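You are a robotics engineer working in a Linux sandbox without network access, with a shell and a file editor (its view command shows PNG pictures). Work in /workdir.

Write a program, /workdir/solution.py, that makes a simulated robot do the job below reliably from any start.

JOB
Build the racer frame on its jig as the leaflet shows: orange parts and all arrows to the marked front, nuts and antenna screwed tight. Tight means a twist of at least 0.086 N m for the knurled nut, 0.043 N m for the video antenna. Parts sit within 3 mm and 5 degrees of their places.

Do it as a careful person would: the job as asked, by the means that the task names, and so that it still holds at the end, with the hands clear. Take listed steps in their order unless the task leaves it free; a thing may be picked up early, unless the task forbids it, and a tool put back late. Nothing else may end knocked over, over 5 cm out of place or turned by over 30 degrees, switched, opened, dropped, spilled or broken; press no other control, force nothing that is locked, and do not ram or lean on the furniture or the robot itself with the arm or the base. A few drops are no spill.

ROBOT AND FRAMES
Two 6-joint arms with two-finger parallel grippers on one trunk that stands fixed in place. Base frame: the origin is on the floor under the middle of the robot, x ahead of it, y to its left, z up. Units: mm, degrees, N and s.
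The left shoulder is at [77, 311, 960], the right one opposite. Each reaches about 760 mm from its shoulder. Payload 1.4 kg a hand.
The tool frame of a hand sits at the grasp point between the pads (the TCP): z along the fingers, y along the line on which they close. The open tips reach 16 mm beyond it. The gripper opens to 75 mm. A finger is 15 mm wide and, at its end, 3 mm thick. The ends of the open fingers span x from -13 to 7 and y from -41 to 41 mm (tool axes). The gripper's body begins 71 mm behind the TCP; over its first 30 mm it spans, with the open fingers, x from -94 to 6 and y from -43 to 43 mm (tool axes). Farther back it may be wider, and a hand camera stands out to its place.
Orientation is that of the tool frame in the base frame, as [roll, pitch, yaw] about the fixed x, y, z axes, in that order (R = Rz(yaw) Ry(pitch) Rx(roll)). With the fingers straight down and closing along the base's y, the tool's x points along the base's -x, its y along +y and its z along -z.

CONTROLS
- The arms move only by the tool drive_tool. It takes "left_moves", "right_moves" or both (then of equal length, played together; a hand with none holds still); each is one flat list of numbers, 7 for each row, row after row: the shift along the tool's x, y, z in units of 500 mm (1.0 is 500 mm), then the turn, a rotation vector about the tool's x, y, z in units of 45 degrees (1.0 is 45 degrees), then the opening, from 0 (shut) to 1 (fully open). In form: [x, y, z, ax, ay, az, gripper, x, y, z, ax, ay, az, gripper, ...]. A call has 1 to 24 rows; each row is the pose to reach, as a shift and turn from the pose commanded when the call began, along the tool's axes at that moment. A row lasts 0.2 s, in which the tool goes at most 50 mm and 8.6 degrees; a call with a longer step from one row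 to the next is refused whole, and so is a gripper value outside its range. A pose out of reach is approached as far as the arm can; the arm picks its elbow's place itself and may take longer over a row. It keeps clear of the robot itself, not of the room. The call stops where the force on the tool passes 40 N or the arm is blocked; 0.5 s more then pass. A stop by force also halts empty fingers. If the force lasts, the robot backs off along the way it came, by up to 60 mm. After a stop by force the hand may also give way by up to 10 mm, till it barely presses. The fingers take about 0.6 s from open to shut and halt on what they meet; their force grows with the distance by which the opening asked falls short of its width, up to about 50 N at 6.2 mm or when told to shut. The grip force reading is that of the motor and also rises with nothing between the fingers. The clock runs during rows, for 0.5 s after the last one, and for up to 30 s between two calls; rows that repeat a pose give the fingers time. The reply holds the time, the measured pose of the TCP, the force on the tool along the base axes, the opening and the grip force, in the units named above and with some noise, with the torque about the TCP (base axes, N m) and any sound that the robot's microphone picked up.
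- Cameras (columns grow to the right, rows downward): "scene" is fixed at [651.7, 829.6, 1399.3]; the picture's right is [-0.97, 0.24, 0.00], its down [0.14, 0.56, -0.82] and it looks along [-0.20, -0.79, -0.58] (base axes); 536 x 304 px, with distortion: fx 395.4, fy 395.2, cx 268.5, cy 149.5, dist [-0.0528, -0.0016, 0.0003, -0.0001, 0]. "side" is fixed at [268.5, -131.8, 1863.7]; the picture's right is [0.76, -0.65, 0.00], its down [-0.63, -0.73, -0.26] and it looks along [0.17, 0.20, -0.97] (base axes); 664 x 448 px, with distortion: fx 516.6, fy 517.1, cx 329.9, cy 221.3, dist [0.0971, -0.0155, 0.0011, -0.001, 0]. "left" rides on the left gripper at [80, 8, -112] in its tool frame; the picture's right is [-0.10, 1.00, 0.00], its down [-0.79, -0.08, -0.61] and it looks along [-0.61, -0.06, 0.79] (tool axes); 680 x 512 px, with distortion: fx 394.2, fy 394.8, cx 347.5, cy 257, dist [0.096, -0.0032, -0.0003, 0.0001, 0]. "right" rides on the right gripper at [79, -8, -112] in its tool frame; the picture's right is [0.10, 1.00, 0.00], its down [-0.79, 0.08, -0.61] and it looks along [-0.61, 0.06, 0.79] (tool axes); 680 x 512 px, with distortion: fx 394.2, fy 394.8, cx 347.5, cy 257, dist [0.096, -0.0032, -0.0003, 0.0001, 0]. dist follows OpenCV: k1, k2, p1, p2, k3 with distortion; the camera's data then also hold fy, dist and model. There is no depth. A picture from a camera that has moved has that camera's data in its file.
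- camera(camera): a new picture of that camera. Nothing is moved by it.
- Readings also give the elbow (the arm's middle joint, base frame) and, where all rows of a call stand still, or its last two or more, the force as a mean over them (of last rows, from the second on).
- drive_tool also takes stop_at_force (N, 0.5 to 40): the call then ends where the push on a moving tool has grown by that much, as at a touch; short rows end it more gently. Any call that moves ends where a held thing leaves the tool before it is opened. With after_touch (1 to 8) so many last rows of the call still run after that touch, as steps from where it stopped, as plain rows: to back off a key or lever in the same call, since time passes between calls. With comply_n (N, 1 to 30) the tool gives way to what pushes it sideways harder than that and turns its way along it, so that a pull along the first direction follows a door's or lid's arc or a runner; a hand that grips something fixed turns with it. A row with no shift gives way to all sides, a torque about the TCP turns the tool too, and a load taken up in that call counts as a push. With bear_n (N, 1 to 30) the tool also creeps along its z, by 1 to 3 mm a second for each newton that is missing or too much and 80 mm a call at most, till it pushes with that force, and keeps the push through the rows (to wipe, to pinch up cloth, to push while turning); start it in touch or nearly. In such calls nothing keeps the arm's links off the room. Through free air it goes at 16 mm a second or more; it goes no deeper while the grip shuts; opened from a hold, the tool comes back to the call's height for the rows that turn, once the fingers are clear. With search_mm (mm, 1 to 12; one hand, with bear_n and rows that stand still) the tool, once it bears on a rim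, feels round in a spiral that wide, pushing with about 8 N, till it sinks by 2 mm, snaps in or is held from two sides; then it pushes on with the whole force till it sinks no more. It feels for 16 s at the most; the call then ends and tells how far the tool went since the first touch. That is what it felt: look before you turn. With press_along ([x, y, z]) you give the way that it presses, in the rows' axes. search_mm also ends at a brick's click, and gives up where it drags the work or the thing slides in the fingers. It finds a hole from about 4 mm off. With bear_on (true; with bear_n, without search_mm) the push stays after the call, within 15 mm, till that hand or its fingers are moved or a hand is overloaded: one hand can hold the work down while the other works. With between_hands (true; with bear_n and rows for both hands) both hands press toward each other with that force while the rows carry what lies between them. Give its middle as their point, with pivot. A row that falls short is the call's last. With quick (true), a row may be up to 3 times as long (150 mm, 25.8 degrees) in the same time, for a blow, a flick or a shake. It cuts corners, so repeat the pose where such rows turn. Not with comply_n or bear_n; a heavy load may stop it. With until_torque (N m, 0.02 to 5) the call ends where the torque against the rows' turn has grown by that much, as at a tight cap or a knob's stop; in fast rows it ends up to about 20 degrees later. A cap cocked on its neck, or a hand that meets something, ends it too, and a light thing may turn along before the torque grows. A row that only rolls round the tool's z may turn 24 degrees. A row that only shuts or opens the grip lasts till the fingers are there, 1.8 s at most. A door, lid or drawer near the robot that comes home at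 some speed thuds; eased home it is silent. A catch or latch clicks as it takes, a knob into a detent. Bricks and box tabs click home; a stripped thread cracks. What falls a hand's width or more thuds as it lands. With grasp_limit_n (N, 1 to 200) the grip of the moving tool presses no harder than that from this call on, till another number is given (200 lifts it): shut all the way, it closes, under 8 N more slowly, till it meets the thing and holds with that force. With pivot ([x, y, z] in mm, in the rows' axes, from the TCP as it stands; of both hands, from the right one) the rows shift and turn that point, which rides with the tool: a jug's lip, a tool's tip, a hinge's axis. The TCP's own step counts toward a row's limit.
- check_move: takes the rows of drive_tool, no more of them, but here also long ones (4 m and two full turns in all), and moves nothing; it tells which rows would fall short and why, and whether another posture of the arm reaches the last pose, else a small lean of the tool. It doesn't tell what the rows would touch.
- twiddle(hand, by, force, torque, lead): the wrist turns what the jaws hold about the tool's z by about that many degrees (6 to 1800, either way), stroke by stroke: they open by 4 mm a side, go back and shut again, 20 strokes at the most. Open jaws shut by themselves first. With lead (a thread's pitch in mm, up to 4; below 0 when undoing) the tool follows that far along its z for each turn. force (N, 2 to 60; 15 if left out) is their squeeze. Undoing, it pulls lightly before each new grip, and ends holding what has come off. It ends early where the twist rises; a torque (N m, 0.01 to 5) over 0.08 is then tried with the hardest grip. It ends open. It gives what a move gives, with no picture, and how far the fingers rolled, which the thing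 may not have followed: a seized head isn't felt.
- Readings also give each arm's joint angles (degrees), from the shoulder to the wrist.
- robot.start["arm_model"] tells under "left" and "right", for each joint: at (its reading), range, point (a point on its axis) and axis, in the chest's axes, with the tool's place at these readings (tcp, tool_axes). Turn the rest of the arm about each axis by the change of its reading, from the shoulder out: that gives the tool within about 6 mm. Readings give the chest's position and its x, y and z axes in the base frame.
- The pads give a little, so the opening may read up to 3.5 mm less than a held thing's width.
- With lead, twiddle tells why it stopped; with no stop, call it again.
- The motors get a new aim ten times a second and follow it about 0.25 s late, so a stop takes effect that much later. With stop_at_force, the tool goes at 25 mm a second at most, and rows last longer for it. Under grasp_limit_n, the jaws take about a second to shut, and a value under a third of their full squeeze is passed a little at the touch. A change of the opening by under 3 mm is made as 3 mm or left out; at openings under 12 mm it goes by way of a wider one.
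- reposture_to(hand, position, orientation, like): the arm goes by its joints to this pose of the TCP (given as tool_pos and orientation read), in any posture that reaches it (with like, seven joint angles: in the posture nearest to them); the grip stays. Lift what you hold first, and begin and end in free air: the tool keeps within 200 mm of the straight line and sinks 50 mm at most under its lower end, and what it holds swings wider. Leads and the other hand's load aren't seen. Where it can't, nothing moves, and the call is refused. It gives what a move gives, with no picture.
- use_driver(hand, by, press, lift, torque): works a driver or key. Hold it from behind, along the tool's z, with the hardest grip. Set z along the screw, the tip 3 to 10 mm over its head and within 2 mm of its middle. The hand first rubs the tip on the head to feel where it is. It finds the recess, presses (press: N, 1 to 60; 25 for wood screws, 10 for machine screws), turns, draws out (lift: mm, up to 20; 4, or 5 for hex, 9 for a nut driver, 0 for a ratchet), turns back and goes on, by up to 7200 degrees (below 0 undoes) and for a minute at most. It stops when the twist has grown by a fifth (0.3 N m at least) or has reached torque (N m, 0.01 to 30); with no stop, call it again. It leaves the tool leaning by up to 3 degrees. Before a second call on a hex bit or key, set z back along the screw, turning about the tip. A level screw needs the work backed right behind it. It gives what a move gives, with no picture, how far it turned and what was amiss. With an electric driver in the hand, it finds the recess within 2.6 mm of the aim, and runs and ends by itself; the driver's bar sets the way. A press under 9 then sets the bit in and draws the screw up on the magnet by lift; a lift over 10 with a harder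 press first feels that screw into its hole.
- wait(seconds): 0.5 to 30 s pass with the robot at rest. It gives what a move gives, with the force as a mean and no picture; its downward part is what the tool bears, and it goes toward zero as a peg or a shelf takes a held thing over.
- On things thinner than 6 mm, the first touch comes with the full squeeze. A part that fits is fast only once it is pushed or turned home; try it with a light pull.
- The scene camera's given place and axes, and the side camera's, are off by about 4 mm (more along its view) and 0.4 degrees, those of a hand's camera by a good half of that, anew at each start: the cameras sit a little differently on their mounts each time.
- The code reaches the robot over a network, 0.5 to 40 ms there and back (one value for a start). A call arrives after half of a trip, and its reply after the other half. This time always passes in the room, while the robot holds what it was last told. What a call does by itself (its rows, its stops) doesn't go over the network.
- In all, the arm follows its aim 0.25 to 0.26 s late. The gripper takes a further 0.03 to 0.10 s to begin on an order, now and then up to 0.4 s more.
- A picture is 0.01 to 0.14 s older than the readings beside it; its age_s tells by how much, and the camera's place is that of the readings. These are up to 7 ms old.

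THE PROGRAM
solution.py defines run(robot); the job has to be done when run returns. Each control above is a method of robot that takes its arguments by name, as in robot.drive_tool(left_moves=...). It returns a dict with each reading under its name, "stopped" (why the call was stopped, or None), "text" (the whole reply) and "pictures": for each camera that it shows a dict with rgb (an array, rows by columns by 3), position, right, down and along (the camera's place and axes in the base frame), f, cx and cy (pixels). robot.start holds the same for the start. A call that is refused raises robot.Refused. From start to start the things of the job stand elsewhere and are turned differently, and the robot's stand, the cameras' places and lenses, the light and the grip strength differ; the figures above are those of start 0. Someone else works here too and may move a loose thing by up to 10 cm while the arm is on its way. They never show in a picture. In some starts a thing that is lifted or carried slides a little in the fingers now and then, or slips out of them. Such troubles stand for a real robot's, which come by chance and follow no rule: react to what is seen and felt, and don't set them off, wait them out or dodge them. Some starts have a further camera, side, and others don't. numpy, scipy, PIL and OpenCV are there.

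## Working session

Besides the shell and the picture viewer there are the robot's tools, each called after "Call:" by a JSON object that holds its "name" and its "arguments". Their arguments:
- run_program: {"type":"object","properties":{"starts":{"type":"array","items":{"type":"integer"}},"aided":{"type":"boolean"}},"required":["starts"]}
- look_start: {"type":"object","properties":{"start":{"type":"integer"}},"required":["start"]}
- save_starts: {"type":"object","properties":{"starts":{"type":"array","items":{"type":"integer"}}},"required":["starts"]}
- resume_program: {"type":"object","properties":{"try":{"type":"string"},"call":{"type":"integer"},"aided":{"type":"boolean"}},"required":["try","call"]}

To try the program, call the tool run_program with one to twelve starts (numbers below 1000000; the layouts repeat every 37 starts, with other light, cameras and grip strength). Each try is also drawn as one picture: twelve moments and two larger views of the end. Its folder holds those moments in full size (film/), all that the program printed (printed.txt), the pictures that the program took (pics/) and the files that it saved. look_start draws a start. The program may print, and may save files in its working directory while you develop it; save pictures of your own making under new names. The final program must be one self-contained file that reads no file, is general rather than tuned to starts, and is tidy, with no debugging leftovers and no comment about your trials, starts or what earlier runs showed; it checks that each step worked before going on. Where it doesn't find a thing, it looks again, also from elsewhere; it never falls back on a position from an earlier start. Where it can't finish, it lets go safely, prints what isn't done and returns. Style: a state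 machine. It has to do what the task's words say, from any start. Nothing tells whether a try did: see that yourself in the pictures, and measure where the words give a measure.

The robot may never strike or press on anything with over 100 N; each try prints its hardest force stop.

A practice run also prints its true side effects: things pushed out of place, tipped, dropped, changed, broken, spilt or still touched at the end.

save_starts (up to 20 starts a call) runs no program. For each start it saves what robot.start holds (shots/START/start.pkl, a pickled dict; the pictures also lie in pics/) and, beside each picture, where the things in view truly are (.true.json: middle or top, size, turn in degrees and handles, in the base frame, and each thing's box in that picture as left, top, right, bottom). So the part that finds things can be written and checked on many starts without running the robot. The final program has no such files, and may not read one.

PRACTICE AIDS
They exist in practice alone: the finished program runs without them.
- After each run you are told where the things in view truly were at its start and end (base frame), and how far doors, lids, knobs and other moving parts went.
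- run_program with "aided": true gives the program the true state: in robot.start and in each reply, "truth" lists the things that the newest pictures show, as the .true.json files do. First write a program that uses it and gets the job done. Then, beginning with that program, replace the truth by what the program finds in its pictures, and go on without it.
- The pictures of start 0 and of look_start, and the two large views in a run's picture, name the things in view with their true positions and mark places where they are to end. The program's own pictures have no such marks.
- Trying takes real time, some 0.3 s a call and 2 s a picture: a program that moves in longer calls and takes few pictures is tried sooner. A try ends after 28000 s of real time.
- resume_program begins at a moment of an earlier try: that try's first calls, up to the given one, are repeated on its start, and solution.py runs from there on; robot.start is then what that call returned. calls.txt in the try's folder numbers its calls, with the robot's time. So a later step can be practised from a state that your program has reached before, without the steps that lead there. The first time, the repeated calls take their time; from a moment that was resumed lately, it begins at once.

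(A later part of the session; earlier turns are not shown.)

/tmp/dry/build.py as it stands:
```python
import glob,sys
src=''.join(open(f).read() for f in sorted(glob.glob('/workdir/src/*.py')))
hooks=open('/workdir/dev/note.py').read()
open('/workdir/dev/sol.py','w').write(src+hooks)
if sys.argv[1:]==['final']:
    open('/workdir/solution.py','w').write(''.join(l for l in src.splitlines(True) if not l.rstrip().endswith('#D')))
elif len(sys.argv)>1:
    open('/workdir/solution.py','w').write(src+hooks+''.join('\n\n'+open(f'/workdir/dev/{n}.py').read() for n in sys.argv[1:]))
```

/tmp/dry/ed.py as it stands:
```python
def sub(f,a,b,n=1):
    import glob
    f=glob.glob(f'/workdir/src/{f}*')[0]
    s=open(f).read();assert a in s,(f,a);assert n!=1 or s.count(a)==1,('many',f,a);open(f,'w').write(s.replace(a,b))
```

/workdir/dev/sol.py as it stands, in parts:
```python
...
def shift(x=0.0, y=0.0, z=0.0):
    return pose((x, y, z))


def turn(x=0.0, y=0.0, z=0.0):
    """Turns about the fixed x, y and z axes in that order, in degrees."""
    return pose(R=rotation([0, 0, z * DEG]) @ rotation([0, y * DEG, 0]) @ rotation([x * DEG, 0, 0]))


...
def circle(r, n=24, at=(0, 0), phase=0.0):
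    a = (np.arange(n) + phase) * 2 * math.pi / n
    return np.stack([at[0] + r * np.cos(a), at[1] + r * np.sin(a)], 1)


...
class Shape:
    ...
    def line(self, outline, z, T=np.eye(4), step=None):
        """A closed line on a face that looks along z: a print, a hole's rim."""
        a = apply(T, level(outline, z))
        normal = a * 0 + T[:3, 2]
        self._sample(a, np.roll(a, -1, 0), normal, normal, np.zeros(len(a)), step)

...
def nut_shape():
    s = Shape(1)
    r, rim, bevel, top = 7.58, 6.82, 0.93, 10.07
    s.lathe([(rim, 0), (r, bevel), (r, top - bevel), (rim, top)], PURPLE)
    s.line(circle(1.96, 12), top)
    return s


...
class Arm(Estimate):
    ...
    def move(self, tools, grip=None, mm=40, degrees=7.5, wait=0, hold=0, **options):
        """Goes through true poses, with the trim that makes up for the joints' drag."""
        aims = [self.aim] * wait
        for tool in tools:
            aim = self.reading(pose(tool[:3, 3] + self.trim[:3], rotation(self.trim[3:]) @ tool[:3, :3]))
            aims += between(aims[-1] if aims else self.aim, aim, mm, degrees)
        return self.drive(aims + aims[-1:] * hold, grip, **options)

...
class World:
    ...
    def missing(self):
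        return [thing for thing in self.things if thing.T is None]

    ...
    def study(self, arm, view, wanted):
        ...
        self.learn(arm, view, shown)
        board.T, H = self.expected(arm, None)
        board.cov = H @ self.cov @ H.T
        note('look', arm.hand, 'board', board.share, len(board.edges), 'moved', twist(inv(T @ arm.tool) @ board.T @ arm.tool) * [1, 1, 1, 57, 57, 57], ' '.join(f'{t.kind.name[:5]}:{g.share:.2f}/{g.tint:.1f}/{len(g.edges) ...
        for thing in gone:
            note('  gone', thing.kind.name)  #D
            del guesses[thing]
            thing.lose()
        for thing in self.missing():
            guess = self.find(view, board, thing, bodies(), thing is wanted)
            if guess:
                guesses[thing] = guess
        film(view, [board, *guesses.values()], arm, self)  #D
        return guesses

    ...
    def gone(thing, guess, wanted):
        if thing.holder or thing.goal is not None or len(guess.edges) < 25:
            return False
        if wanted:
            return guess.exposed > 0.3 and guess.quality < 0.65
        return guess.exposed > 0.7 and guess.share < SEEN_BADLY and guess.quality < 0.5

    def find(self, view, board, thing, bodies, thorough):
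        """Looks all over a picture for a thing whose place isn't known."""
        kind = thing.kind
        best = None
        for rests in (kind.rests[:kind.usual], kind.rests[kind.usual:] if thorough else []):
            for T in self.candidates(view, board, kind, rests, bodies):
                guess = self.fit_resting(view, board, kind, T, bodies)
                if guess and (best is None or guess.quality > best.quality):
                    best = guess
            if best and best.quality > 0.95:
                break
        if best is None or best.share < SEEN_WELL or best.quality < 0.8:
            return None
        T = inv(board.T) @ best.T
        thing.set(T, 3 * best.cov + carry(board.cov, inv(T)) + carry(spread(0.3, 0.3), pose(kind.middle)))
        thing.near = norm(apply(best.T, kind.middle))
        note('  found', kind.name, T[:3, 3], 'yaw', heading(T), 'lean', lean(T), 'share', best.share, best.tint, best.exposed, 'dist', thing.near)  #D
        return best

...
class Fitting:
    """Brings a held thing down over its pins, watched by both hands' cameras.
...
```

```bash
cd /workdir; cat src/75_skills.py
```

```text
# ---------------------------------------------------------------- skills

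SQUEEZE = 25
PITCH = 0.7
BRISK = dict(mm=100, degrees=24.5, quick=True)


def fly(arm, path, grip=None):
    """Brings a hand along a way through free air."""
    if not arm.move(path, grip, hold=1):
        raise Trouble("the hand was stopped on its way")
    arm.off(path[-1], np.zeros((1, 3)))  #D
    arm.retrim(0.25)


def step_aside(world, arm):
    """Draws a hand in free air straight back from the other arm, if that is near."""
    gaps, ways = arm.gaps([arm.tool], arm.opening)
    if gaps.min() < ARMS_APART:
        away = unit((np.exp(-gaps / 8)[..., None] * unit(ways)).sum((0, 1, 2)))
        goal = within_reach(arm, pose(30 * away) @ arm.tool)
        if goal is not None and min(hand_clearance(T, arm.opening, world.obstacles())[0] for T in (arm.tool, goal)) > 12:
            arm.move(straight(arm.tool, goal))


def park(world, arm):
    rest = hand_pose(apply(arm.stand, (200, 167 if arm.hand == "left" else -167, 15)), 0, 0)
    if norm(arm.tool[:3, 3] - rest[:3, 3]) > 70:
        step_aside(world, arm)
        fly(arm, route(world, arm, rest))


def travel(world, arm, goal, grip=None):
    """Brings a hand to a pose, after sending the other one away if that is near its way."""
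    path = route(world, arm, goal, False)
    way = path + [raised(goal, -40)]
    apart = arm.spacing(way, max(arm.opening, grip or 0)).min()
    if apart < ARMS_APART or apart < 2 * ARMS_APART and arm.meets_other(way):
        park(world, arm.other)
    fly(arm, path, grip)


def watch(world, arm, work, points):
    """Posts the idle arm where it sees some points while this one works in some poses."""
    idle = arm.other
    for post in lookouts(world, idle, work, points)[:12]:
        there = norm(post[:3, 3] - idle.tool[:3, 3]) < 1 and angle_between(post, idle.tool) < 1
        path = [post] if there else route(world, idle, post)
        nearer = pose(10 * unit((post[:3, 3] - work[0][:3, 3]) * [1, 1, 0]))
        note('  watch way', idle.spacing(path, OPEN).min())  #D
        if not idle.meets_other(path, [nearer @ T for T in work]):
            if not there:
                fly(idle, path, OPEN)
            return
    park(world, idle)
    raise Trouble("the other hand finds no place to watch from")


def rise(arm, mm, grip=None):
    """Goes straight up, or as nearly so as the arm reaches."""
    start = arm.tool
    path = [within_reach(arm, T) for T in straight(start, raised(start, mm), 14)]
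    return arm.move([T for T in path if T is not None] or [start], grip)


def moved(kind, A, B):
    """The farthest that any point of a thing lies apart in two poses."""
    points = kind.cloud[::9] if kind.twin else kind.cloud[::9] * [0, 0, 1]
    return np.linalg.norm(apply(A, points) - apply(B, points), axis=1).max()


def reach_for(world, move):
    """Brings the open fingers round a thing. Tells whether it still lay where it was planned for."""
    arm, thing, planned = move.arm, move.thing, move.thing.T
    grasp = inv(planned) @ move.tool
    hover = within_reach(arm, raised(move.tool, 40))
    travel(world, arm, hover, move.opening)
    for height in (40, 14, 0):
        if height < 40:
            arm.settle(raised(thing.T @ grasp, height), 1.0 if height == 0 else 2, 0.8 if height == 0 else 3)
        world.look(arm, wanted=thing)
        if not thing.lying or moved(thing.kind, thing.T, planned) > (3 if height else 5):
            rise(arm, 40 - height)
            return False
    sideways, height = arm.off(thing.T @ grasp, np.zeros((1, 3)))
    if sideways > 1.3 or abs(height) > 1.1:
        arm.settle(thing.T @ grasp, 1.0, 0.8)
    return True


def grip(world, move):
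    """Shuts the fingers on a thing and lifts it a little."""
    arm, thing, width = move.arm, move.thing, move.thing.kind.widths[move.grasp]
    arm.jaws(0, 5, grasp_limit_n=SQUEEZE)
    note('gripped', thing.kind.name, arm.opening, 'for', width)  #D
    if not max(width - 5, 1.2) < arm.opening < width + 2.5:
        arm.jaws(width + 10)
        raise Trouble(f"the {thing.kind.name} is not rightly between the fingers")
    cloud = apply(inv(world.frame.T) @ thing.T, thing.kind.cloud)
    among_pins = cloud[np.abs(cloud[:, :2]).max(1) < OUTER + 4, 2]
    T = inv(arm.tool) @ thing.T
    thing.set(T, carry(spread(1.0, 1.5), pose(thing.kind.middle)) + carry(spread(0, np.array([0, 3, 0])), inv(T) @ shift(z=12)))
    thing.holder, thing.width, thing.goal, arm.held = arm, width, None, thing
    rise(arm, max(25, OUTER_TIP + 8 - among_pins.min(initial=OUTER_TIP)))
    world.look(arm)
    check_hold(arm)


def slipped(arm):
    return arm.held is not None and arm.opening < max(arm.held.width - 6, 1.2)


def check_hold(arm):
    if slipped(arm):
        raise Trouble(f"the {arm.held.kind.name} has slipped out")


def let_go(world, arm, opening, T=None):
    """Opens the fingers; the thing is then taken to lie at T, or where it is."""
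    thing = arm.held
    T = thing.place if T is None else T
    thing.set(T, doubt_about(T, thing.kind.middle, [1, 1, 1], [1, 1, 1.5]))
    thing.holder = arm.held = None
    arm.jaws(opening)


def set_down(world, move):
    arm, thing, place = move.arm, move.thing, move.place
    travel(world, arm, raised(place @ inv(thing.T), 20))
    check_hold(arm)
    world.look(arm)
    low = apply(inv(place @ inv(thing.T)), apply(place, thing.kind.middle) * [1, 1, 0])[None]
    corners = apply(place @ inv(thing.T), hand_corners(move.detail))
    lift = max(0.3, (np.where(hand_corners(0)[:, 2] > 0, 0.5, 7) - corners[:, 2] + ground(corners, 3)).max())
    arm.settle(raised(place @ inv(thing.T), lift + 6), 2, 2, 3, low)
    arm.settle(raised(place @ inv(thing.T), lift), 2, 0.9, 3, low)
    let_go(world, arm, move.detail, place)
    rise(arm, 40)
    world.look(arm, wanted=thing)


class Fitting:
    """Brings a held thing down over its pins, watched by both hands' cameras.

    The frame lies loose in its jig and tips at a light push on one pin. So the holes are
    lined up in free air, dipped only a little, and go deeper once the pictures show them on.
    """

    def __init__(self, world, thing, seat):
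        self.world, self.thing, self.seat, self.arm = world, thing, seat, thing.holder
        self.rest = world.frame.T
        self.tips, self.levels = pin_tips(thing, seat)
        self.seen = False

    def tool_at(self, height):
        return raised(self.rest @ self.seat, height) @ inv(self.thing.T)

    def holes(self):
        return apply(self.thing.T, self.thing.kind.holes)

    def gauge(self, level):
        """For the holes that meet their pins at a level: the worst miss, and the depth on them."""
        d = (apply(inv(self.world.frame.T) @ self.thing.place, self.thing.kind.holes) - self.tips)[np.abs(self.levels - level) < 1]
        note('  gauge', level, d.mean(0), 'worst', np.linalg.norm(d[:, :2], axis=1).max(), 'frame', twist(inv(self.rest) @ self.world.frame.T) * [1, 1, 1, 57, 57, 57], self.seen)  #D
        return np.linalg.norm(d[:, :2], axis=1).max(), -d[:, 2].mean()

    def look(self, touched):
        world = self.world
        if touched:
            world.disturb(1.5)
        fits = world.look(self.arm, self.arm.other)
        check_hold(self.arm)
        self.seen = world.sees_frame(fits)
        if self.seen and self.gauge(self.levels.max())[1] < -1:
            self.rest = world.frame.T

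    def approach(self):
        world, arm, first = self.world, self.arm, self.levels.max()
        travel(world, arm, self.tool_at(first + 12))
        check_hold(arm)
        part = apply(raised(self.rest @ self.seat, first), thin(self.thing.kind.cloud, 40))
        pins = apply(self.rest, np.vstack([self.tips - down * UP for down in np.linspace(0, 12, 24 // len(self.tips))]))
        watch(world, arm, [self.tool_at(h) for h in (first, 0, first + 30)], np.vstack([part, pins]))
        self.look(False)

    def line_up(self, level, touched):
        for _ in range(4):
            if min(self.arm.joints(self.tool_at(h))[1] for h in (level + 4, level - 4)) < 0:
                raise Trouble(f"the {self.thing.kind.name} is out of reach of its pins in this grasp")
            self.arm.settle(self.tool_at(level + 3.5), 0.6, 1.5, 5, self.holes())
            self.look(touched)
            miss, depth = self.gauge(level)
            if miss < 0.75 and self.seen:
                break
            touched = depth > -1

    def dip(self, level):
        """Dips the holes onto their pins. Tells whether they went on."""
        for _ in range(3):
            self.arm.trim_for_descent()
            self.lower(level - 2.7)
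            self.look(True)
            miss, depth = self.gauge(level)
            if self.seen and depth > 1.4 and miss < 1.4:
                return True
            if miss > (1.1 if depth > -1 else 1.5) or angle_between(self.rest, self.world.frame.T) > 2:
                break
        note('not engaged')  #D
        return False

    def lower(self, height):
        if not self.arm.move([self.tool_at(height)], mm=8, degrees=2):
            raise Trouble(f"the {self.thing.kind.name} ran into something")
        return self.arm.off(self.tool_at(height), self.holes())

    def enter(self, level):
        for attempt in range(6):
            self.line_up(level, attempt > 0 or level < self.levels.max() - 1)
            if self.dip(level):
                return
            self.lower(level + 7)
        raise Trouble(f"the {self.thing.kind.name} does not go onto its pins")

    def slide(self, start, end):
        for height in np.linspace(start, end, 2 + int(abs(start - end) / 9))[1:]:
            self.arm.retrim(np.array([0.5, 0.5, 0.3, 0.3, 0.3, 0.3]))
            self.lower(height)
        self.look(True)
        self.gauge(self.levels.min())

    def meet_thread(self, level, release):
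        """Goes on down to where the thread begins. Tells whether the thing got there."""
        for _ in range(3):
            miss, depth = self.gauge(level)
            if self.seen and level - depth < release + 1.0:
                return True
            if miss > 1.4 or angle_between(self.rest, self.world.frame.T) > 2:
                break
            self.slide(release, release - 0.5)
        note('NOTE thread not met')  #D
        return False

    def run(self, release):
        self.approach()
        first, last = self.levels.max(), self.levels.min()
        for _ in range(3):
            self.enter(first)
            if last < first - 1:
                self.enter(last)
            self.slide(last - 3, release)
            if not self.thing.kind.thread or self.meet_thread(last, release):
                return
            self.lower(first + 7)
        raise Trouble(f"the {self.thing.kind.name} does not reach its thread")


def start_thread(world, arm, axis):
    """Gives the held thing its first turn, so that it has caught its thread when it is let go."""
    park(world, arm.other)
    grasp = inv(axis) @ arm.tool
    runs = sweeps(arm, axis, grasp, arm.held.width + 5, world.obstacles())
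    end = min((run[-1] for run in runs if run[0] >= -10 > run[-1]), default=0)
    note('first turn', end)  #D
    if end:
        arm.move(orbit(arm, shift(z=-0.3) @ axis, grasp, 0, max(end, -150), 12), **BRISK)


class Screwing:
    """Turns a nut or the antenna down its thread, stroke by stroke.

    The far threads are out of an upright hand's reach, so the fingers may lean, and a stroke
    swings the whole hand about the thread's axis. The squeeze bounds the twist: the pads
    slip before a thread is harmed.
    """

    def __init__(self, world, thing):
        self.world, self.thing, self.thread = world, thing, thing.kind.thread
        self.width = thing.kind.widths[0]
        self.opening = self.width + 9
        self.arm, self.grasp, self.first, self.last = best_sweep(world, thing, self.opening)
        self.contact = apply(inv(self.grasp), thing.kind.touches[:1])
        self.axis = pose((world.frame.T @ thing.goal)[:3, 3])
        note('NOTE sweep', self.arm.hand, tdesc(self.tool_at(self.first)), self.first, self.last)  #D

    def height(self):
        """How far the thing stands over its seat."""
        return (inv(self.world.frame.T @ self.thing.goal) @ self.thing.T)[2, 3]

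    def tool_at(self, yaw, lift=0.0):
        return self.axis @ shift(z=max(0, self.height()) + lift) @ turn(z=yaw) @ self.grasp

    def arc(self, start, end, pace, lift=0.0):
        return orbit(self.arm, self.axis @ shift(z=max(0, self.height()) + lift), self.grasp, start, end, pace)

    def look(self):
        world = self.world
        world.disturb(0.4)
        fits = world.look(self.arm, wanted=self.thing)
        note('  height', self.height(), twist(inv(self.axis) @ self.thing.T) * [1, 1, 1, 57, 57, 57], 'frame', twist(world.frame.T) * [1, 1, 1, 57, 57, 57], getattr(fits.get(self.thing), 'share', 0), true_turn(self.thing, world))  #D
        self.axis = pose((world.frame.T @ self.thing.goal)[:3, 3])
        if not world.on_pins(self.thing) or not world.in_jig():
            raise Trouble(f"the {self.thing.kind.name} or the frame has left its place")

    def approach(self):
        world, arm, kind = self.world, self.arm, self.thing.kind
        lift = kind.cloud[:, 2].max() - kind.touches[0][2] + self.thread.depth + 8
        yaws = np.linspace(self.last, self.first, 13)
        way = np.array([self.tool_at(yaw, lift) for yaw in yaws])
        if arm.spacing(way, self.opening).min() < 2 * ARMS_APART:
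            park(world, arm.other)
        room = arm.joints(way)[1]
        start, *_, end = yaws[room >= min(1, np.sort(room)[-2])]
        travel(world, arm, self.tool_at(start, lift), self.opening)
        self.look()
        arm.move(self.arc(start, end, 20, lift), hold=1, **BRISK)
        self.look()
        arm.retrim()
        arm.settle(self.tool_at(end), 1.5, 1.5, 4, self.contact)
        if end < self.first:
            self.swing_back(end)

    def swing_back(self, start):
        """Opens the fingers and brings them round to where a stroke begins."""
        arm = self.arm
        if not arm.move(self.arc(start, self.first, 20), self.opening, wait=1, **BRISK):
            raise Trouble("the hand ran into something")
        sideways, height = arm.off(self.tool_at(self.first), self.contact)
        arm.retrim(0.4)
        if sideways > 2.5 or abs(height) > 2.2:
            arm.settle(self.tool_at(self.first), 1.8, 1.8, 3, self.contact)

    def stroke(self, span, pace, squeeze, **stop):
        """Grips, turns clockwise, lets go and swings back. Gives the degrees turned, and whether the twist ended it."""
        arm, thing, trim = self.arm, self.thing, self.arm.trim
        end = max(self.last, self.first - span)
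        if arm.move(self.arc(self.first, end, pace), 0, wait=1, grasp_limit_n=squeeze, **BRISK, **stop):
            arm.off(self.tool_at(end), self.contact)  #D
            yaw = end
        else:
            middle = (self.first + end) / 2
            yaw = middle + wrap(heading(arm.tool @ inv(self.tool_at(middle))))
        note('  stroke open', arm.opening, arm.squeeze, 'T', arm.torque, 'F', arm.force, 'turned', self.first - yaw, arm.stop)  #D
        held, firm, arm.trim = abs(arm.opening - self.width + 1.5) < 4, "torque" in arm.stop, trim
        if not held:
            raise Trouble(f"the fingers lost the {thing.kind.name}")
        thing.T = thing.T @ shift(z=-np.clip(self.height(), 0, PITCH * abs(self.first - yaw) / 380))
        thing.loosen(spread(np.array([0, 0, 0.2]), np.array([0, 0, 12])))
        self.swing_back(yaw)
        return self.first - yaw, firm

    def run_down(self):
        """Spins the thing till it stands on its seat or sinks no more."""
        stalls = 0
        while self.height() > 0.15 and stalls < 2:
            before = self.height()
            for _ in range(math.ceil(np.clip(before / PITCH * 380, 200, 340) / (self.first - self.last))):
                self.stroke(360, 17, self.thread.spin)
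            self.look()
            stalls += before - self.height() < 0.1

    def tighten(self):
        """Slow, hard strokes, till the thread's torque ends two of them in a row at their start."""
        stops = 0
        for _ in range(8):
            turned, firm = self.stroke(100, 8, self.thread.squeeze, until_torque=self.thread.torque)
            self.look()  #D
            note('NOTE tighten', firm, 'after', turned, true_turn(self.thing, self.world))  #D
            stops = stops + 1 if firm and (turned < 30 or not stops) else int(firm)
            if stops == 2:
                break
        return stops == 2

    def run(self):
        self.approach()
        self.run_down()
        tight = self.tighten()
        self.look()
        rise(self.arm, 30)
        note('NOTE screwed', tight, self.height())  #D
        if self.height() > 1.0:
            raise Trouble(f"the {self.thing.kind.name} is not tight on its seat")
```

```bash
cd /workdir; cat src/80_job.py; cat dev/hook.py; cat dev/t61.py
```

```text
# ---------------------------------------------------------------- the job

def seat_of_motor(x, y):
    return shift(80 * x, 80 * y, 20) @ turn(z=math.degrees(math.atan2(y, x)))


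STEPS = ([("blue", seat_of_motor(1, y)) for y in (-1, 1)] + [("orange", seat_of_motor(-1, y)) for y in (-1, 1)]
         + [("clamp", shift(z=25)), ("speed", shift(z=27)), ("flight", shift(z=35)),
            ("tail", shift(OUTER, 0, 20)), ("cage", shift(-OUTER, 0, 20)), ("top", shift(z=51))]
         + [("nut", shift(x * OUTER, y * OUTER, 53)) for x in (1, -1) for y in (1, -1)]
         + [("antenna", shift(OUTER + STUD[0], 0, 51.6))])
SURVEY = [(1, 0, 0), (1, 0, -250), (1, -160, -270), (0, 0, 0), (0, -50, 230), (0, -140, 60)]
SEARCH = np.array(list(itertools.product((-140, 10), range(-330, 331, 132))), float)


def seen(thing, fits):
    return thing in fits and fits[thing].share > SEEN_WELL - 0.1


class Builder:
    """The job as a state machine: each state does one thing and returns the next state."""

    PATIENCE = 90

    def __init__(self, robot):
        self.world = World(robot)
        self.steps = list(STEPS)
        self.thing = self.move = None
        self.lookups, self.shun = [], []
        self.effort = self.blocks = 0

    def run(self, state):
        while state:
            checkpoint(self, state)  #D
            try:
                self.effort += 1
                state = state()
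            except Trouble as trouble:
                note('TROUBLE', trouble)  #D
                self.effort += 5
                state = self.recover
            if state and self.effort > self.PATIENCE:
                state = self.give_up

    def view(self, arm, x, y, distance=300, wanted=None):
        """Looks at a point of the board. Gives the fits."""
        tool = viewpoint(arm, (x, y, 0), distance)
        if tool is None:
            return {}
        travel(self.world, arm, tool, None if arm.held else OPEN)
        return self.world.look(arm, wanted=wanted)

    def survey(self):
        for side, x, y in SURVEY:
            self.view(self.world.arms[side], x, y)
        return self.choose

    def choose(self):
        """Plans the next carry."""
        if not self.steps:
            return self.finish
        world, (key, seat) = self.world, self.steps[0]
        for arm in world.arms:
            if arm.held and arm.held.kind is not world.kinds[key]:
                return self.carry(plan(world, arm.held, None))
        world.kept_clear = None
        if self.thing and self.thing.goal is not None:
            return self.check
        free = [t for t in world.things if t.kind is world.kinds[key] and t.goal is None]
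        known = [t for t in free if t.holder] or [t for t in free if t is self.thing and t.lying] or [t for t in free if t.lying]
        if not known:
            self.thing = self.thing or free[0]
            return self.search
        self.lookups = []
        known.sort(key=lambda thing: norm(thing.place[:2, 3] - seat[:2, 3]))
        for self.thing in known:
            move = plan(world, self.thing, world.frame.T @ seat, self.shun, min(self.blocks // 2, 2))
            if move:
                return self.carry(move)
        return self.make_way

    def carry(self, move):
        if move is None:
            raise Trouble("there is no place to put a thing down")
        self.move = move
        tell_plan(self)  #D
        return self.fetch if move.thing.lying else self.mount if move.station.seat else self.put_down

    def make_way(self):
        """With no way to the seat: puts the thing down, looks for it anew, or clears a neighbour away."""
        world, thing = self.world, self.thing
        note('NOTE make way', thing.kind.name, self.blocks)  #D
        self.blocks += 1
        self.effort += 3
        if thing.holder:
            return self.carry(plan(world, thing, None, slack=min(self.blocks // 2, 2)))
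        if self.blocks % 2 == 0:
            tree = cKDTree(apply(thing.T, thing.kind.cloud))
            gaps = {t: tree.query(apply(t.T, t.kind.cloud))[0].min() for t in world.lying() if t.goal is None and t is not thing}
            near = sorted((t for t in gaps if gaps[t] < 45), key=gaps.get)
            if near and plan(world, thing, world.frame.T @ self.steps[0][1], without=near):
                world.kept_clear = apply(thing.T, thing.kind.middle)[:2]
                for move in filter(None, (plan(world, t, None) for t in near)):
                    return self.carry(move)
        thing.lose()
        return self.search

    def search(self):
        """Looks for the thing where it was last, then ever farther from there."""
        if not self.lookups:
            last = np.array([-80, -200]) if self.thing.last is None else self.thing.last[:2]
            spots = SEARCH + RNG.uniform(-25, 25, SEARCH.shape)
            self.lookups = [last] + sorted(spots, key=lambda spot: norm(spot - last))
        x, y = self.lookups.pop(0)
        arm = min(self.world.arms, key=lambda a: abs(a.stand[1, 3] - y) + RNG.uniform(0, 150))
        self.view(arm, x, y, RNG.uniform(230, 290), self.thing)
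        return self.choose

    def fetch(self):
        self.shun.append(self.move.tool)
        if reach_for(self.world, self.move):
            grip(self.world, self.move)
        self.shun.pop()
        return self.choose

    def put_down(self):
        set_down(self.world, self.move)
        return self.choose

    def mount(self):
        world, thing, arm, release = self.world, self.thing, self.move.arm, self.move.detail
        seat = inv(world.frame.T) @ self.move.place
        Fitting(world, thing, seat).run(release)
        if thing.kind.thread:
            start_thread(world, arm, world.frame.T @ seat)
        let_go(world, arm, thing.width + 5, world.frame.T @ raised(seat, release if thing.kind.thread else 0))
        thing.goal = seat
        rise(arm, entry_height(thing, seat)[0] + 10)
        return self.check

    def check(self):
        """Sees whether the thing sits on its pins; if not, it is fetched anew from where it is."""
        world, thing = self.world, self.thing
        world.disturb(1.0)
        near = [arm for arm in world.arms if norm(arm.tool[:2, 3]) < 330]
        fits = world.look(*near, wanted=thing)
        for arm in world.arms:
            if not (seen(thing, fits) and world.on_pins(thing)):
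                world.disturb(1.0)
                fits = self.view(arm, *thing.goal[:2, 3], 220, thing) or fits
        note('SEATED', thing.kind.name, twist(inv(world.frame.T @ thing.goal) @ thing.T) * [1, 1, 1, 57, 57, 57], 'frame', twist(world.frame.T) * [1, 1, 1, 57, 57, 57], getattr(fits.get(thing), 'share', 0))  #D
        if not seen(thing, fits):
            thing.lose()
            raise Trouble(f"the {thing.kind.name} is not seen on the frame")
        if not world.on_pins(thing):
            thing.goal = None
            raise Trouble(f"the {thing.kind.name} does not sit on its pins")
        return self.screw if thing.kind.thread else self.advance

    def screw(self):
        Screwing(self.world, self.thing).run()
        return self.advance

    def advance(self):
        self.world.build_in(self.thing)
        self.steps.pop(0)
        self.thing, self.shun, self.effort, self.blocks = None, [], 0, 0
        return self.choose

    def free_hands(self):
        for arm in self.world.arms:
            if slipped(arm):
                arm.held.lose()
            if not arm.held and arm.grip * OPEN < arm.opening + 1 < 50:
                arm.jaws(arm.opening + 11)
            if arm.tool[2, 3] < 130:
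                rise(arm, 40)
            step_aside(self.world, arm)

    def recover(self):
        """Frees the hands from the work after a mishap, and looks at it."""
        world = self.world
        self.free_hands()
        world.disturb(1.0)
        world.look(*[arm for arm in world.arms if arm.tool[2, 3] < 200], wanted=self.thing)
        return self.choose

    def give_up(self):
        """Puts down what is held and tells what is left."""
        world = self.world
        with contextlib.suppress(Trouble):
            self.free_hands()
        for arm in world.arms:
            with contextlib.suppress(Trouble):
                move = plan(world, arm.held, None, slack=2) if arm.held else None
                if move:
                    set_down(world, move)
        print("Not done:", ", ".join(world.kinds[key].name for key, _ in self.steps))
        return self.finish()

    def finish(self):
        for arm in self.world.arms:
            with contextlib.suppress(Trouble):
                park(self.world, arm)


def run(robot):
    builder = Builder(robot)
    builder.run(builder.survey)
import pickle,os,time,json,traceback
class Spy:
    def __init__(s,robot): s.r=robot;s.start=robot.start;s.Refused=robot.Refused;s.truth=None;s.all={}
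    def __getattr__(s,name):
        f=getattr(s.r,name)
        def call(**k):
            r=f(**k);NOTE['calls']+=1;NOTE['t']=r.get('t',NOTE['t'])
            if r.get('truth') and name=='camera': 
                s.truth=r['truth']
                for t in s.truth:
                    s.all={k:v for k,v in s.all.items() if not(v['name']==t['name'] and (t['name'][:3] not in('ora','blu','knu') or norm(np.array(v['centre'])-t['centre'])<12))};s.all[t['name'],tuple(t['centre'])]=t
            if name!='camera':
                extra=[l for l in r.get('text','').split('\n') if l and not l.startswith(('left_','right_','chest','t:','left joints allow','right joints allow','every row is','truth'))]
                if extra: note('  REPLY',name,' | '.join(extra)[:330])
            if name=='camera' and CFG.get('raw',1): RAW[k['camera']]=r['pictures'][k['camera']]
            return r
        return call
RAW={}
CFG=json.load(open('/workdir/dev/cfg.json'))
class P(pickle.Pickler):
    def persistent_id(s,o):
        if isinstance(o,Spy) or type(o).__name__=='NoRobot': return ('robot',)
        if isinstance(o,type) and globals().get(o.__name__) is o: return ('cls',o.__name__)
        if isinstance(o,Kind) and o.name!='bottom plate': return ('kind',o.name)
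        if isinstance(o,Station): return ('none',)
class U(pickle.Unpickler):
    def persistent_load(s,p):
        if p[0]=='robot': return s.robot
        if p[0]=='cls': return globals()[p[1]]
        if p[0]=='none': return None
        return [k for k in s.kinds.values() if k.name==p[1]][0]
def load_state(path,robot):
    u=U(open(path,'rb'));u.robot=robot;u.kinds=all_kinds();return u.load()
def checkpoint(builder,state):
    note('STATE',state.__name__,'wall',round(time.time()-T0),'cpu',round(time.process_time()))
    if state.__name__ in CFG.get('keep',('choose','screw')): P(open(f"ck{NOTE['calls']:04d}.pkl",'wb')).dump((builder,state.__name__,FILM['n']))
    if NOTE['calls']>CFG.get('max_calls',1e9) or len(STEPS)-len(builder.steps)>=CFG.get('max_steps',99) or os.path.exists('stop') or os.path.exists('/workdir/stop') or time.time()-T0>CFG.get('max_wall',1e9): raise KeyboardInterrupt
_look=World.look
def look(self,*arms,wanted=None):
    if CFG.get('raw',1):
        import io;b=io.BytesIO();P(b).dump((self,arms,wanted))
    n=FILM['n'];RAW.clear();out=_look(self,*arms,wanted=wanted)
    if CFG.get('raw',1):
        import zlib
        pics={k:{**p,'rgb':cv2.imencode('.png',p['rgb'])[1]} for k,p in RAW.items()}
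        pickle.dump((zlib.compress(b.getvalue(),1),pics,self.robot.truth),open(f'l{n:03d}.pkl','wb'))
    return out
World.look=look
Builder.defaults=dict(lookups=[],shun=[],effort=0,blocks=0)
def run(robot):
    global T0;T0=time.time()
    spy=Spy(robot);NOTE['file']=open('log.txt','w');FILM['dir']='.'
    try:
        if robot.start.get('t',0)>0:
            path=CFG['resume'];builder,name,FILM['n']=load_state(path,spy);NOTE['calls']=int(path[-8:-4]);state=getattr(builder,name);builder.__dict__.update({**Builder.defaults,**builder.__dict__})
        else: builder=Builder(spy);state=builder.survey
        if 'prepare' in globals(): state=prepare(builder,state) or state
        builder.run(state)
    except KeyboardInterrupt: print('halted')
    except Exception: note(traceback.format_exc());print(traceback.format_exc()[-600:])
    note('END');print('steps left',len(builder.steps))
def trace(arm,aims):
    with open('trace.txt','a') as f: f.write(json.dumps([NOTE['calls'],arm.hand,[backward(a)[0].round(6).tolist() for a in [arm.aim]+list(aims)],backward(arm.read)[0].round(6).tolist(),arm.force.tolist(),arm.torque.tolist(),NOTE['t'],arm.held is not None])+'\n')
TK={'orange motor arm':((-44,0,20),0),'blue motor arm':((-44,0,20),0),'arm clamp':((0,0,1),90),'top plate':((0,0,2),90),'speed controller':((0,0,4),90),'flight controller':((0,0,4),90),'knurled nut':((0,0,5),0),'camera cage':((-19.7,0,15.3),90),'tail mount':((18.2,0,19.4),90),'video antenna':((0,0,27),90),'bottom plate':((0,0,40),90)}
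def truth_report(world,truth,org):
    out=[]
    for th in world.lying():
        c,yaw=TK[th.kind.name];p=apply(th.T,c);ts=[t for t in truth or [] if t['name']==th.kind.name]
        if ts:
            t=min(ts,key=lambda t:norm(np.array(t['centre'])-org-p));d=p-(np.array(t['centre'])-org)
            out.append(f"{th.kind.name[:6]} {d[0]:.1f},{d[1]:.1f},{d[2]:.1f}"+(f",{wrap((heading(th.T)-t['yaw']-yaw)*360/th.kind.twin)*th.kind.twin/360:.0f}d" if th.kind.twin else '')+(f" tilt{t['tilt']}/{lean(th.T):.0f}" if t['tilt'] or lean(th.T)>2 else ''))
    return '; '.join(out)
_choose=Builder.choose
def choose(self):
    st=int(os.getcwd().split('start')[1])%37
    org=np.array(json.load(open('/workdir/dev/origins.json'))[st])
    if self.world.robot.truth: note('TRUTH',truth_report(self.world,list(self.world.robot.all.values()),org),'| missing',[t.kind.name for t in self.world.missing()])
    if CFG.get('survey_only'): raise KeyboardInterrupt
    return _choose(self)
Builder.choose=choose
from rp import *
import rp,re
NOTE['print']=0
def nut2(mode):
    s=Shape(1);r,rim,bevel,top=7.58,6.82,0.93,10.07
    s.lathe([(rim,0),(r,bevel),(r,top-bevel),(rim,top)],PURPLE)
    for T in (np.eye(4),shift(z=top)@turn(x=180)):
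        s.line(circle(1.96,12),top,T,step=(1,0.5,0.5,0.3)[mode])
        if mode in(1,3): s.line(circle(6.9,24),top,T)
    return s
SH=[nut2(m) for m in range(4)]
def test(run,n):
    w,arms,wanted=load_look(run,n);arm=arms[0]
    th=wanted if wanted is not None and wanted.kind.name=='knurled nut' else None
    if th is None: return
    view=View(w.robot.pic[arm.hand]);w.look(arm,wanted=th)
    if not th.lying: print(n,'lost');return
    T,H=w.expected(arm,None);k=th.kind;mid=apply(th.T,k.middle);eye=inv(T)[:3,3];view.fingers=arm.finger_bodies(inv(arm.mount))
    row=[]
    for sh in SH:
        res=[]
        for rest in k.rests:
            best=None
            for yaw in range(0,180 if lean(rest)>1 else 1,20):
                lie=turn(z=yaw)@pose(-apply(rest,k.middle))@rest
                P=pose(mid)@lie
                g=Guess(sh,T@P,doubt_about(P,k.middle,[1.5,1.5,2],[.5,.5,8]));view.sight(g,[]);g=view.locate(g,[],100,1)
                if best is None or g.quality>best.quality: best=g
            res.append(best.share)
        row.append(f'{res[0]:.2f}/{res[1]:.2f}')
    print(run[-2:],n,'dist',round(norm(mid-eye)),'up/side',' '.join(row),flush=True)
for n in (243,246,247,253,254,255,258,259,261,262,263): test('026_start58',n)
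for s in (37,38,42,47,53,58,68,71):
    L=open(f'/workdir/runs/026_start{s}/log.txt').read().split('\n')
    i=[i for i,l in enumerate(L) if 'PLAN knur' in l][0]
    for n in [int(x.split()[-1]) for x in L[i:i+25] if '  film' in x][:3:2]: test(f'026_start{s}',n)
```

```bash
cd /workdir/dev; cat ed.py rp.py | head -60; timeout 550 python3 t61.py
```

```text
def sub(f,a,b,n=1):
    import glob
    f=glob.glob(f'/workdir/src/{f}*')[0]
    s=open(f).read();assert a in s,(f,a);assert n!=1 or s.count(a)==1,('many',f,a);open(f,'w').write(s.replace(a,b))
"""replay of saved looks"""
import sys,glob,pickle,io,zlib,types,os,time
import numpy as np
src=open('/workdir/dev/sol.py').read()+open('/workdir/dev/hook.py').read().replace('World.look=look','').replace('def checkpoint','def _checkpoint')
exec(compile(src,'sol','exec'),globals())
from rect0 import origin
_K=all_kinds()
class NoRobot:
    def camera(s,camera): return {'pictures':{camera:s.pic[camera]}}
def rundir(r): return (glob.glob(f'/workdir/runs/{r}') or glob.glob(f'/workdir/runs/{r}*'))[0]
def load_look(r,n):
    b,pic,truth=pickle.load(open(f'{rundir(r)}/l{n:03d}.pkl','rb'));pic={k:{**p,'rgb':cv2.imdecode(p['rgb'],1)} for k,p in pic.items()}
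    u=U(io.BytesIO(zlib.decompress(b)));u.robot=NoRobot();u.robot.pic=pic;u.robot.truth=truth;u.kinds=_K
    w,arm,wanted=u.load();w.board=board_shape();return w,arm,wanted
def load_ck(r,n):
    u=U(open(f'{rundir(r)}/ck{n:04d}.pkl','rb'));u.robot=NoRobot();u.kinds=_K;return u.load()[0]
58 243 dist 159 up/side 0.56/0.86 0.46/0.78 0.54/0.77 0.47/0.77
58 246 dist 197 up/side 0.59/0.95 0.57/0.86 0.55/0.95 0.55/0.87
58 247 dist 181 up/side 0.71/0.85 0.64/0.82 0.66/0.87 0.60/0.84
58 253 dist 169 up/side 0.60/1.00 0.56/0.83 0.60/1.00 0.58/0.84
58 254 dist 167 up/side 0.56/0.96 0.58/0.83 0.57/0.94 0.62/0.83
58 255 dist 153 up/side 0.64/0.97 0.59/0.87 0.64/0.97 0.61/0.88
58 258 dist 166 up/side 0.63/0.94 0.58/0.82 0.65/0.92 0.62/0.83
58 259 dist 166 up/side 0.55/0.95 0.53/0.83 0.62/0.94 0.54/0.82
58 261 dist 167 up/side 0.55/0.97 0.48/0.84 0.56/0.95 0.54/0.84
58 262 dist 152 up/side 0.50/0.98 0.54/0.86 0.52/0.95 0.54/0.86
58 263 dist 147 up/side 0.52/0.98 0.52/0.87 0.52/0.98 0.53/0.88
37 242 dist 162 up/side 1.00/0.67 0.93/0.65 1.00/0.65 0.94/0.67
37 244 dist 146 up/side 0.95/0.61 0.93/0.67 0.97/0.66 0.94/0.70
38 265 dist 170 up/side 0.99/0.87 0.91/0.68 0.99/0.78 0.92/0.66
38 267 dist 144 up/side 0.89/0.68 0.83/0.53 0.84/0.62 0.80/0.50
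42 222 dist 159 up/side 0.94/0.63 0.86/0.59 0.93/0.61 0.86/0.63
42 224 dist 146 up/side 0.81/0.51 0.81/0.50 0.77/0.47 0.78/0.57
47 240 dist 162 up/side 1.00/0.64 0.95/0.51 1.00/0.59 0.95/0.50
47 242 dist 147 up/side 0.78/0.54 0.84/0.46 0.75/0.52 0.83/0.58
53 205 dist 173 up/side 0.89/0.82 0.86/0.68 0.92/0.73 0.88/0.64
53 207 dist 144 up/side 0.90/0.83 0.93/0.65 0.92/0.75 0.94/0.60
58 200 dist 177 up/side 0.96/0.87 0.90/0.70 0.98/0.78 0.90/0.68
58 202 dist 145 up/side 0.98/0.81 0.95/0.66 0.98/0.73 0.93/0.64
68 265 dist 176 up/side 0.99/0.82 0.91/0.66 0.99/0.72 0.91/0.61
68 267 dist 152 up/side 0.93/0.58 0.94/0.58 0.94/0.60 0.95/0.62
71 192 dist 170 up/side 0.86/0.69 0.86/0.62 0.88/0.59 0.87/0.60
71 194 dist 141 up/side 0.94/0.75 0.90/0.61 0.95/0.69 0.90/0.58
```

```bash
cd /workdir/dev; cat > /tmp/e1.py <<'E'
from ed import sub
sub('20',"""    s.line(circle(1.96, 12), top)
    return s
""","""    for face in (np.eye(4), shift(z=top) @ turn(x=180)):
        s.line(circle(1.96, 12), top, face, 0.5)
        s.line(circle(6.9), top, face)
    return s
""")
sub('60',"""        for thing in self.missing():
            guess = self.find(""","""        for thing in sorted(self.missing(), key=lambda t: t is not wanted):
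            guess = self.find(""")
sub('60',"""        if wanted:
            return guess.exposed > 0.3 and guess.quality < 0.65
""","""        if wanted:
            maybe_tipped = thing.kind.radius < 10 and guess.exposed > 0.7 and guess.share < 0.74
            return maybe_tipped or guess.exposed > 0.3 and guess.quality < 0.65
""")
sub('60',"""            if best and best.quality > 0.95:
""","""            if best and best.quality > 0.95 and kind.radius > 10:
""")
sub('80',"""        self.effort = self.blocks = 0

    def run""","""        self.effort = self.blocks = 0
        self.misfit = False

    def run""")
sub('80',"""            if arm.held and arm.held.kind is not world.kinds[key]:
""","""            if arm.held and (self.misfit or arm.held.kind is not world.kinds[key]):
""")
sub('80',"""        self.shun.append(self.move.tool)
        if reach_for""","""        self.shun.append(self.move.tool)
        self.misfit = False
        if reach_for""")
sub('80',"""        Fitting(world, thing, seat).run(release)
""","""        self.misfit = True
        Fitting(world, thing, seat).run(release)
""")
E
python3 /tmp/e1.py 2>&1 || (cp /tmp/e1.py . && python3 e1.py; rm -f e1.py); cd ..; sed -i "s/Builder.defaults=dict(lookups=\[\],shun=\[\],effort=0,blocks=0)/Builder.defaults=dict(lookups=[],shun=[],effort=0,blocks=0,misfit=False)/" dev/hook.py; python3 dev/build.py; grep -n misfit src/*; cat dev/dry.py; cat dev/note.py
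```

```text
Traceback (most recent call last):
  File "/tmp/e1.py", line 1, in <module>
    from ed import sub
ModuleNotFoundError: No module named 'ed'
src/80_job.py:33:        self.misfit = False
src/80_job.py:67:            if arm.held and (self.misfit or arm.held.kind is not world.kinds[key]):
src/80_job.py:124:        self.misfit = False
src/80_job.py:137:        self.misfit = True
"""dry run of the whole state machine on an ideal robot"""
import sys;sys.path.insert(0,'dev')
from fake import *
import traceback
class Dry:
    class Refused(Exception): pass
    def __init__(s,w,start): s.w=w;s.start=start;s.p={h:tool_reading(start,h) for h in('left','right')};s.o={'left':75.,'right':75.};s.t=0;s.n=0
    def check_move(s,**k): return {'text':'every row is in reach'}
    def drive_tool(s,quick=False,until_torque=None,**k):
        stop=None;s.n+=1
        for h in s.p:
            if h+'_moves' not in k: continue
            r=np.array(k[h+'_moves']).reshape(-1,7);assert 1<=len(r)<=24,len(r);s.t+=.2*len(r)+.5
            Ts=[s.p[h]]+[s.p[h]@untwist(np.r_[x[:3]*500,x[3:6]*45*DEG]) for x in r]
            for A,B in zip(Ts,Ts[1:]): assert norm(A[:3,3]-B[:3,3])<=50*(1+2*quick) and angle_between(A,B)<=8.6*(1+2*quick),('step',norm(A[:3,3]-B[:3,3]),angle_between(A,B))
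            a_=[a for a in s.w.arms if a.hand==h][0];room=backward(inv(a_.shoulder)@np.array(Ts))[1].min()
            if room<-.5: LOG.append(f'LIMIT {h} {room:.1f} '+traceback.extract_stack()[-5].name+' '+traceback.extract_stack()[-6].name)
            s.p[h]=Ts[-1];o=r[-1,6]*75
            if until_torque: s.p[h]=Ts[6];stop='torque'
            b=s.b;arm=[a for a in s.w.arms if a.hand==h][0]
            if o<1: o=(arm.held.width if arm.held else b.thing.kind.widths[0 if b.thing.goal is not None else b.move.grasp])-1
            s.o[h]=o
        out={'stopped':stop,'text':''}
        for h,T in s.p.items():
            from scipy.spatial.transform import Rotation as Ro
            out.update({h+'_tool_pos':T[:3,3],h+'_orientation':Ro.from_matrix(T[:3,:3]).as_euler('xyz',degrees=True),h+'_gripper_width':s.o[h],h+'_force':np.zeros(3),h+'_torque':np.zeros(3),h+'_gripper_force':0})
        return out
class Fit: share=1.0;edges=[0]
def look(w,*arms,wanted=None):
    w.robot.t+=.8*len(arms);return {t:Fit for t in [w.frame]+w.things if t.T is not None}
sol.World.look=look
LOG=[]
def nt(*a):
    s=' '.join(f'{x:.1f}' if isinstance(x,float) else str(x) for x in a)
    if s.startswith(('TROUBLE','NOTE sweep','PLAN')) or 'route' in s and a[5]<-3: LOG.append(s)
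sol.note=nt
def dry(s,verbose=False):
    w=fake_world(s);r=Dry(w,w.robot.start);w.robot=r
    for a in w.arms: a.robot=r
    b=Builder.__new__(Builder);_W=sol.World;sol.World=lambda r:w;b.__init__(r);sol.World=_W;r.b=b
    keys={k for k,_ in STEPS};miss=[t.kind for t in w.missing()]
    for k in miss: b.steps.remove([x for x in b.steps if w.kinds[x[0]] is k][-1])
    LOG.clear();t0=time.process_time()
    try: b.run(b.survey)
    except Exception: traceback.print_exc()
    picks=sum('PLAN' in l and 'held' not in l for l in LOG)
    print('start',s,'missing',[k.name for k in miss],'left',len(b.steps),'sim',round(r.t),'cpu',round(time.process_time()-t0),'calls',r.n,'picks',picks,flush=True)
    for l in LOG:
        if verbose or not l.startswith(('PLAN','NOTE')): print('    ',l[:150])
if __name__=='__main__':
    for s in sys.argv[1:]: dry(int(s.rstrip('v')),s.endswith('v'))


np.set_printoptions(precision=2,suppress=True,linewidth=200)
NOTE={'file':None,'t':0,'calls':0}
def note(*a):
    s=' '.join(f'{x:.2f}' if isinstance(x,float) else str(x) for x in a)
    if NOTE['file']: NOTE['file'].write(f"[{NOTE['calls']} {NOTE['t']:.0f}] {s}\n");NOTE['file'].flush()
    elif NOTE.get('print',1): print(s)
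FILM={'n':0,'dir':None}
def film(view,guesses,arm,world):
    if not FILM['dir']: return
    im=cv2.resize(view.rgb[...,::-1],None,fx=1.5,fy=1.5,interpolation=cv2.INTER_CUBIC)
    for g in guesses:
        col=(255,255,0) if g.share>.55 else (0,255,255) if g.share>.36 else (255,0,255)
        for u,w in ((view.project(apply(g.T,g.edges[:,:3]))+.5)*1.5).astype(int):
            if 0<=u<im.shape[1] and 0<=w<im.shape[0]: im[w,u]=col
    im=np.ascontiguousarray(im[::-1,::-1]);cv2.putText(im,f"{FILM['n']} call {NOTE['calls']} {arm.hand}",(3,16),0,.55,(0,255,255))
    cv2.imwrite(f"{FILM['dir']}/f{FILM['n']:03d}.jpg",im,[1,92]);note('  film',FILM['n']);FILM['n']+=1
def checkpoint(builder,state): pass
def tdesc(T):
    y=T[:3,1];yaw=np.degrees(np.arctan2(-y[0],y[1]));f=np.array([np.cos(yaw*DEG),np.sin(yaw*DEG),0]);return f'y{yaw:.0f}t{np.degrees(np.arctan2(T[:3,2]@f,-T[2,2])):.0f}'
def tell_plan(b):
    m,th=b.move,b.move.thing;G=inv(th.T) if th.holder else th.kind.grasps[m.grasp]
    note('PLAN',th.kind.name,f"cost {m.cost:.1f} {m.arm.hand} G{G[:3,3].round(1)} "+(tdesc(m.tool)+f' open {m.opening}' if m.tool is not None else 'held')+f" > {tdesc(m.place@G)} "+(f"seat rel {m.detail}" if m.station.seat else f"@{m.place[0,3]:.0f},{m.place[1,3]:.0f}"))
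def trace(arm,aims): pass
def true_turn(thing,world):
    tr=getattr(world.robot,'truth',None) or [];b=[t for t in tr if t['name']=='top plate']
    if not b: return ''
    ts=[t for t in tr if t['name']==thing.kind.name and norm((np.array(t['centre'])-b[0]['centre']-thing.goal[:3,3])[:2])<12]
    return ' '.join(f"TRUE z{t['centre'][2]:.0f} y{t['yaw']:.0f} t{t['tilt']}" for t in ts)+' arms '+' '.join(f"{wrap(4*t['yaw']-180)/4:.0f}" for t in tr if 'motor' in t['name'])
```

```bash
cd /workdir/dev; timeout 570 python3 dry.py 16 10 0 2>&1 | tail -40
```

```text
start 16 missing [] left 0 sim 1337 cpu 34 calls 421 picks 15
start 10 missing [] left 0 sim 1570 cpu 34 calls 592 picks 19
start 0 missing [] left 0 sim 1669 cpu 32 calls 642 picks 18
```

```bash
cd /workdir; grep -h "REPLY" runs/026_start47/log.txt | sed 's/^\[[0-9 ]*\] *//' | cut -c1-200 | sed 's/[0-9.-]\+/N/g' | sort | uniq -c | sort -rn | head -20; grep -n "tighten\|screwed" runs/026_start47/log.txt runs/026_start71/log.txt | cut -c1-160
```

```text
     32 REPLY drive_tool stopped in row N (right hand): the held thing left the tool; the commanded pose is now the measured one
     10 REPLY drive_tool stopped in row N (right hand): the torque grew by the amount asked; the commanded pose is now the measured one
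runs/026_start47/log.txt:1493:[797 973] NOTE tighten False after 98.83 TRUE z799 y-2 t0 arms 1 0 -2 1
runs/026_start47/log.txt:1502:[801 979] NOTE tighten True after 23.71 TRUE z799 y-15 t0 arms 1 1 -2 1
runs/026_start47/log.txt:1512:[806 986] NOTE tighten True after 26.39 TRUE z799 y-19 t0 arms 0 1 -1 1
runs/026_start47/log.txt:1516:[808 988] NOTE screwed 2 -0.33
runs/026_start47/log.txt:1910:[1023 1326] NOTE tighten True after 48.78 TRUE z799 y-132 t0 arms 1 1 -2 1
runs/026_start47/log.txt:1919:[1027 1330] NOTE tighten True after 7.07 TRUE z799 y-134 t0 arms 1 1 -2 1
runs/026_start47/log.txt:1923:[1029 1332] NOTE screwed 2 -0.12
runs/026_start47/log.txt:2281:[1225 1674] NOTE tighten False after 98.84 TRUE z799 y-120 t0 arms 1 0 -2 0
runs/026_start47/log.txt:2289:[1228 1678] NOTE tighten True after 13.70 TRUE z799 y-126 t0 arms 1 1 -1 1
runs/026_start47/log.txt:2297:[1231 1682] NOTE tighten True after 14.59 TRUE z799 y-127 t0 arms 1 1 -1 1
runs/026_start47/log.txt:2301:[1233 1684] NOTE screwed 2 0.04
runs/026_start47/log.txt:2800:[1494 2042] NOTE tighten True after 81.72 TRUE z799 y77 t0 arms 1 0 -2 0
runs/026_start47/log.txt:2808:[1497 2045] NOTE tighten True after 2.80 TRUE z799 y71 t0 arms 1 0 -2 0
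runs/026_start47/log.txt:2812:[1499 2047] NOTE screwed 2 -0.22
runs/026_start47/log.txt:2968:[1584 2182] NOTE tighten True after 43.76 TRUE z822 y-136 t0 arms 1 0 -2 0
runs/026_start47/log.txt:2980:[1590 2191] NOTE tighten True after 44.10 TRUE z822 y179 t0 arms 1 0 -2 0
runs/026_start47/log.txt:2984:[1592 2194] NOTE screwed 2 1.14
runs/026_start71/log.txt:1073:[552 713] NOTE tighten False after 99.21 TRUE z799 y156 t0 arms 0 -1 0 -1
runs/026_start71/log.txt:1079:[555 722] NOTE tighten False after 99.03 TRUE z799 y67 t0 arms 0 -2 0 -1
runs/026_start71/log.txt:1087:[558 731] NOTE tighten True after 58.31 TRUE z799 y20 t0 arms 0 -2 0 0
runs/026_start71/log.txt:1095:[561 735] NOTE tighten True after 13.58 TRUE z799 y19 t0 arms 0 -2 1 0
runs/026_start71/log.txt:1099:[563 738] NOTE screwed 2 -0.32
runs/026_start71/log.txt:1270:[655 931] NOTE tighten False after 99.39 TRUE z799 y66 t0 arms 0 -2 0 -1
runs/026_start71/log.txt:1276:[658 939] NOTE tighten False after 99.49 TRUE z799 y-30 t0 arms 0 -2 0 -1
runs/026_start71/log.txt:1282:[661 948] NOTE tighten False after 99.60 TRUE z799 y-129 t0 arms 0 -2 0 -1
runs/026_start71/log.txt:1290:[664 956] NOTE tighten True after 56.67 TRUE z799 y174 t0 arms 1 -2 0 0
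runs/026_start71/log.txt:1298:[667 960] NOTE tighten True after 1.92 TRUE z799 y168 t0 arms 1 -2 0 0
runs/026_start71/log.txt:1302:[669 962] NOTE screwed 2 0.16
runs/026_start71/log.txt:1579:[826 1258] NOTE tighten True after 13.98 TRUE z799 y-152 t0 arms 0 -2 0 -1
runs/026_start71/log.txt:1587:[829 1262] NOTE tighten True after 14.99 TRUE z799 y-152 t0 arms 1 -2 1 0
runs/026_start71/log.txt:1591:[831 1265] NOTE screwed 2 -0.18
runs/026_start71/log.txt:1855:[975 1570] NOTE tighten True after 20.29 TRUE z799 y175 t0 arms 1 -2 0 0
runs/026_start71/log.txt:1865:[980 1575] NOTE tighten True after 2.96 TRUE z799 y169 t0 arms 1 -2 0 0
runs/026_start71/log.txt:1869:[982 1578] NOTE screwed 2 0.14
runs/026_start71/log.txt:2030:[1069 1749] NOTE tighten True after 0.62 TRUE z821 y-134 t0 arms 0 -2 0 -1
runs/026_start71/log.txt:2038:[1072 1752] NOTE tighten True after 3.36 TRUE z821 y-133 t0 arms 0 -2 0 -1
runs/026_start71/log.txt:2042:[1074 1755] NOTE screwed 2 0.40
```

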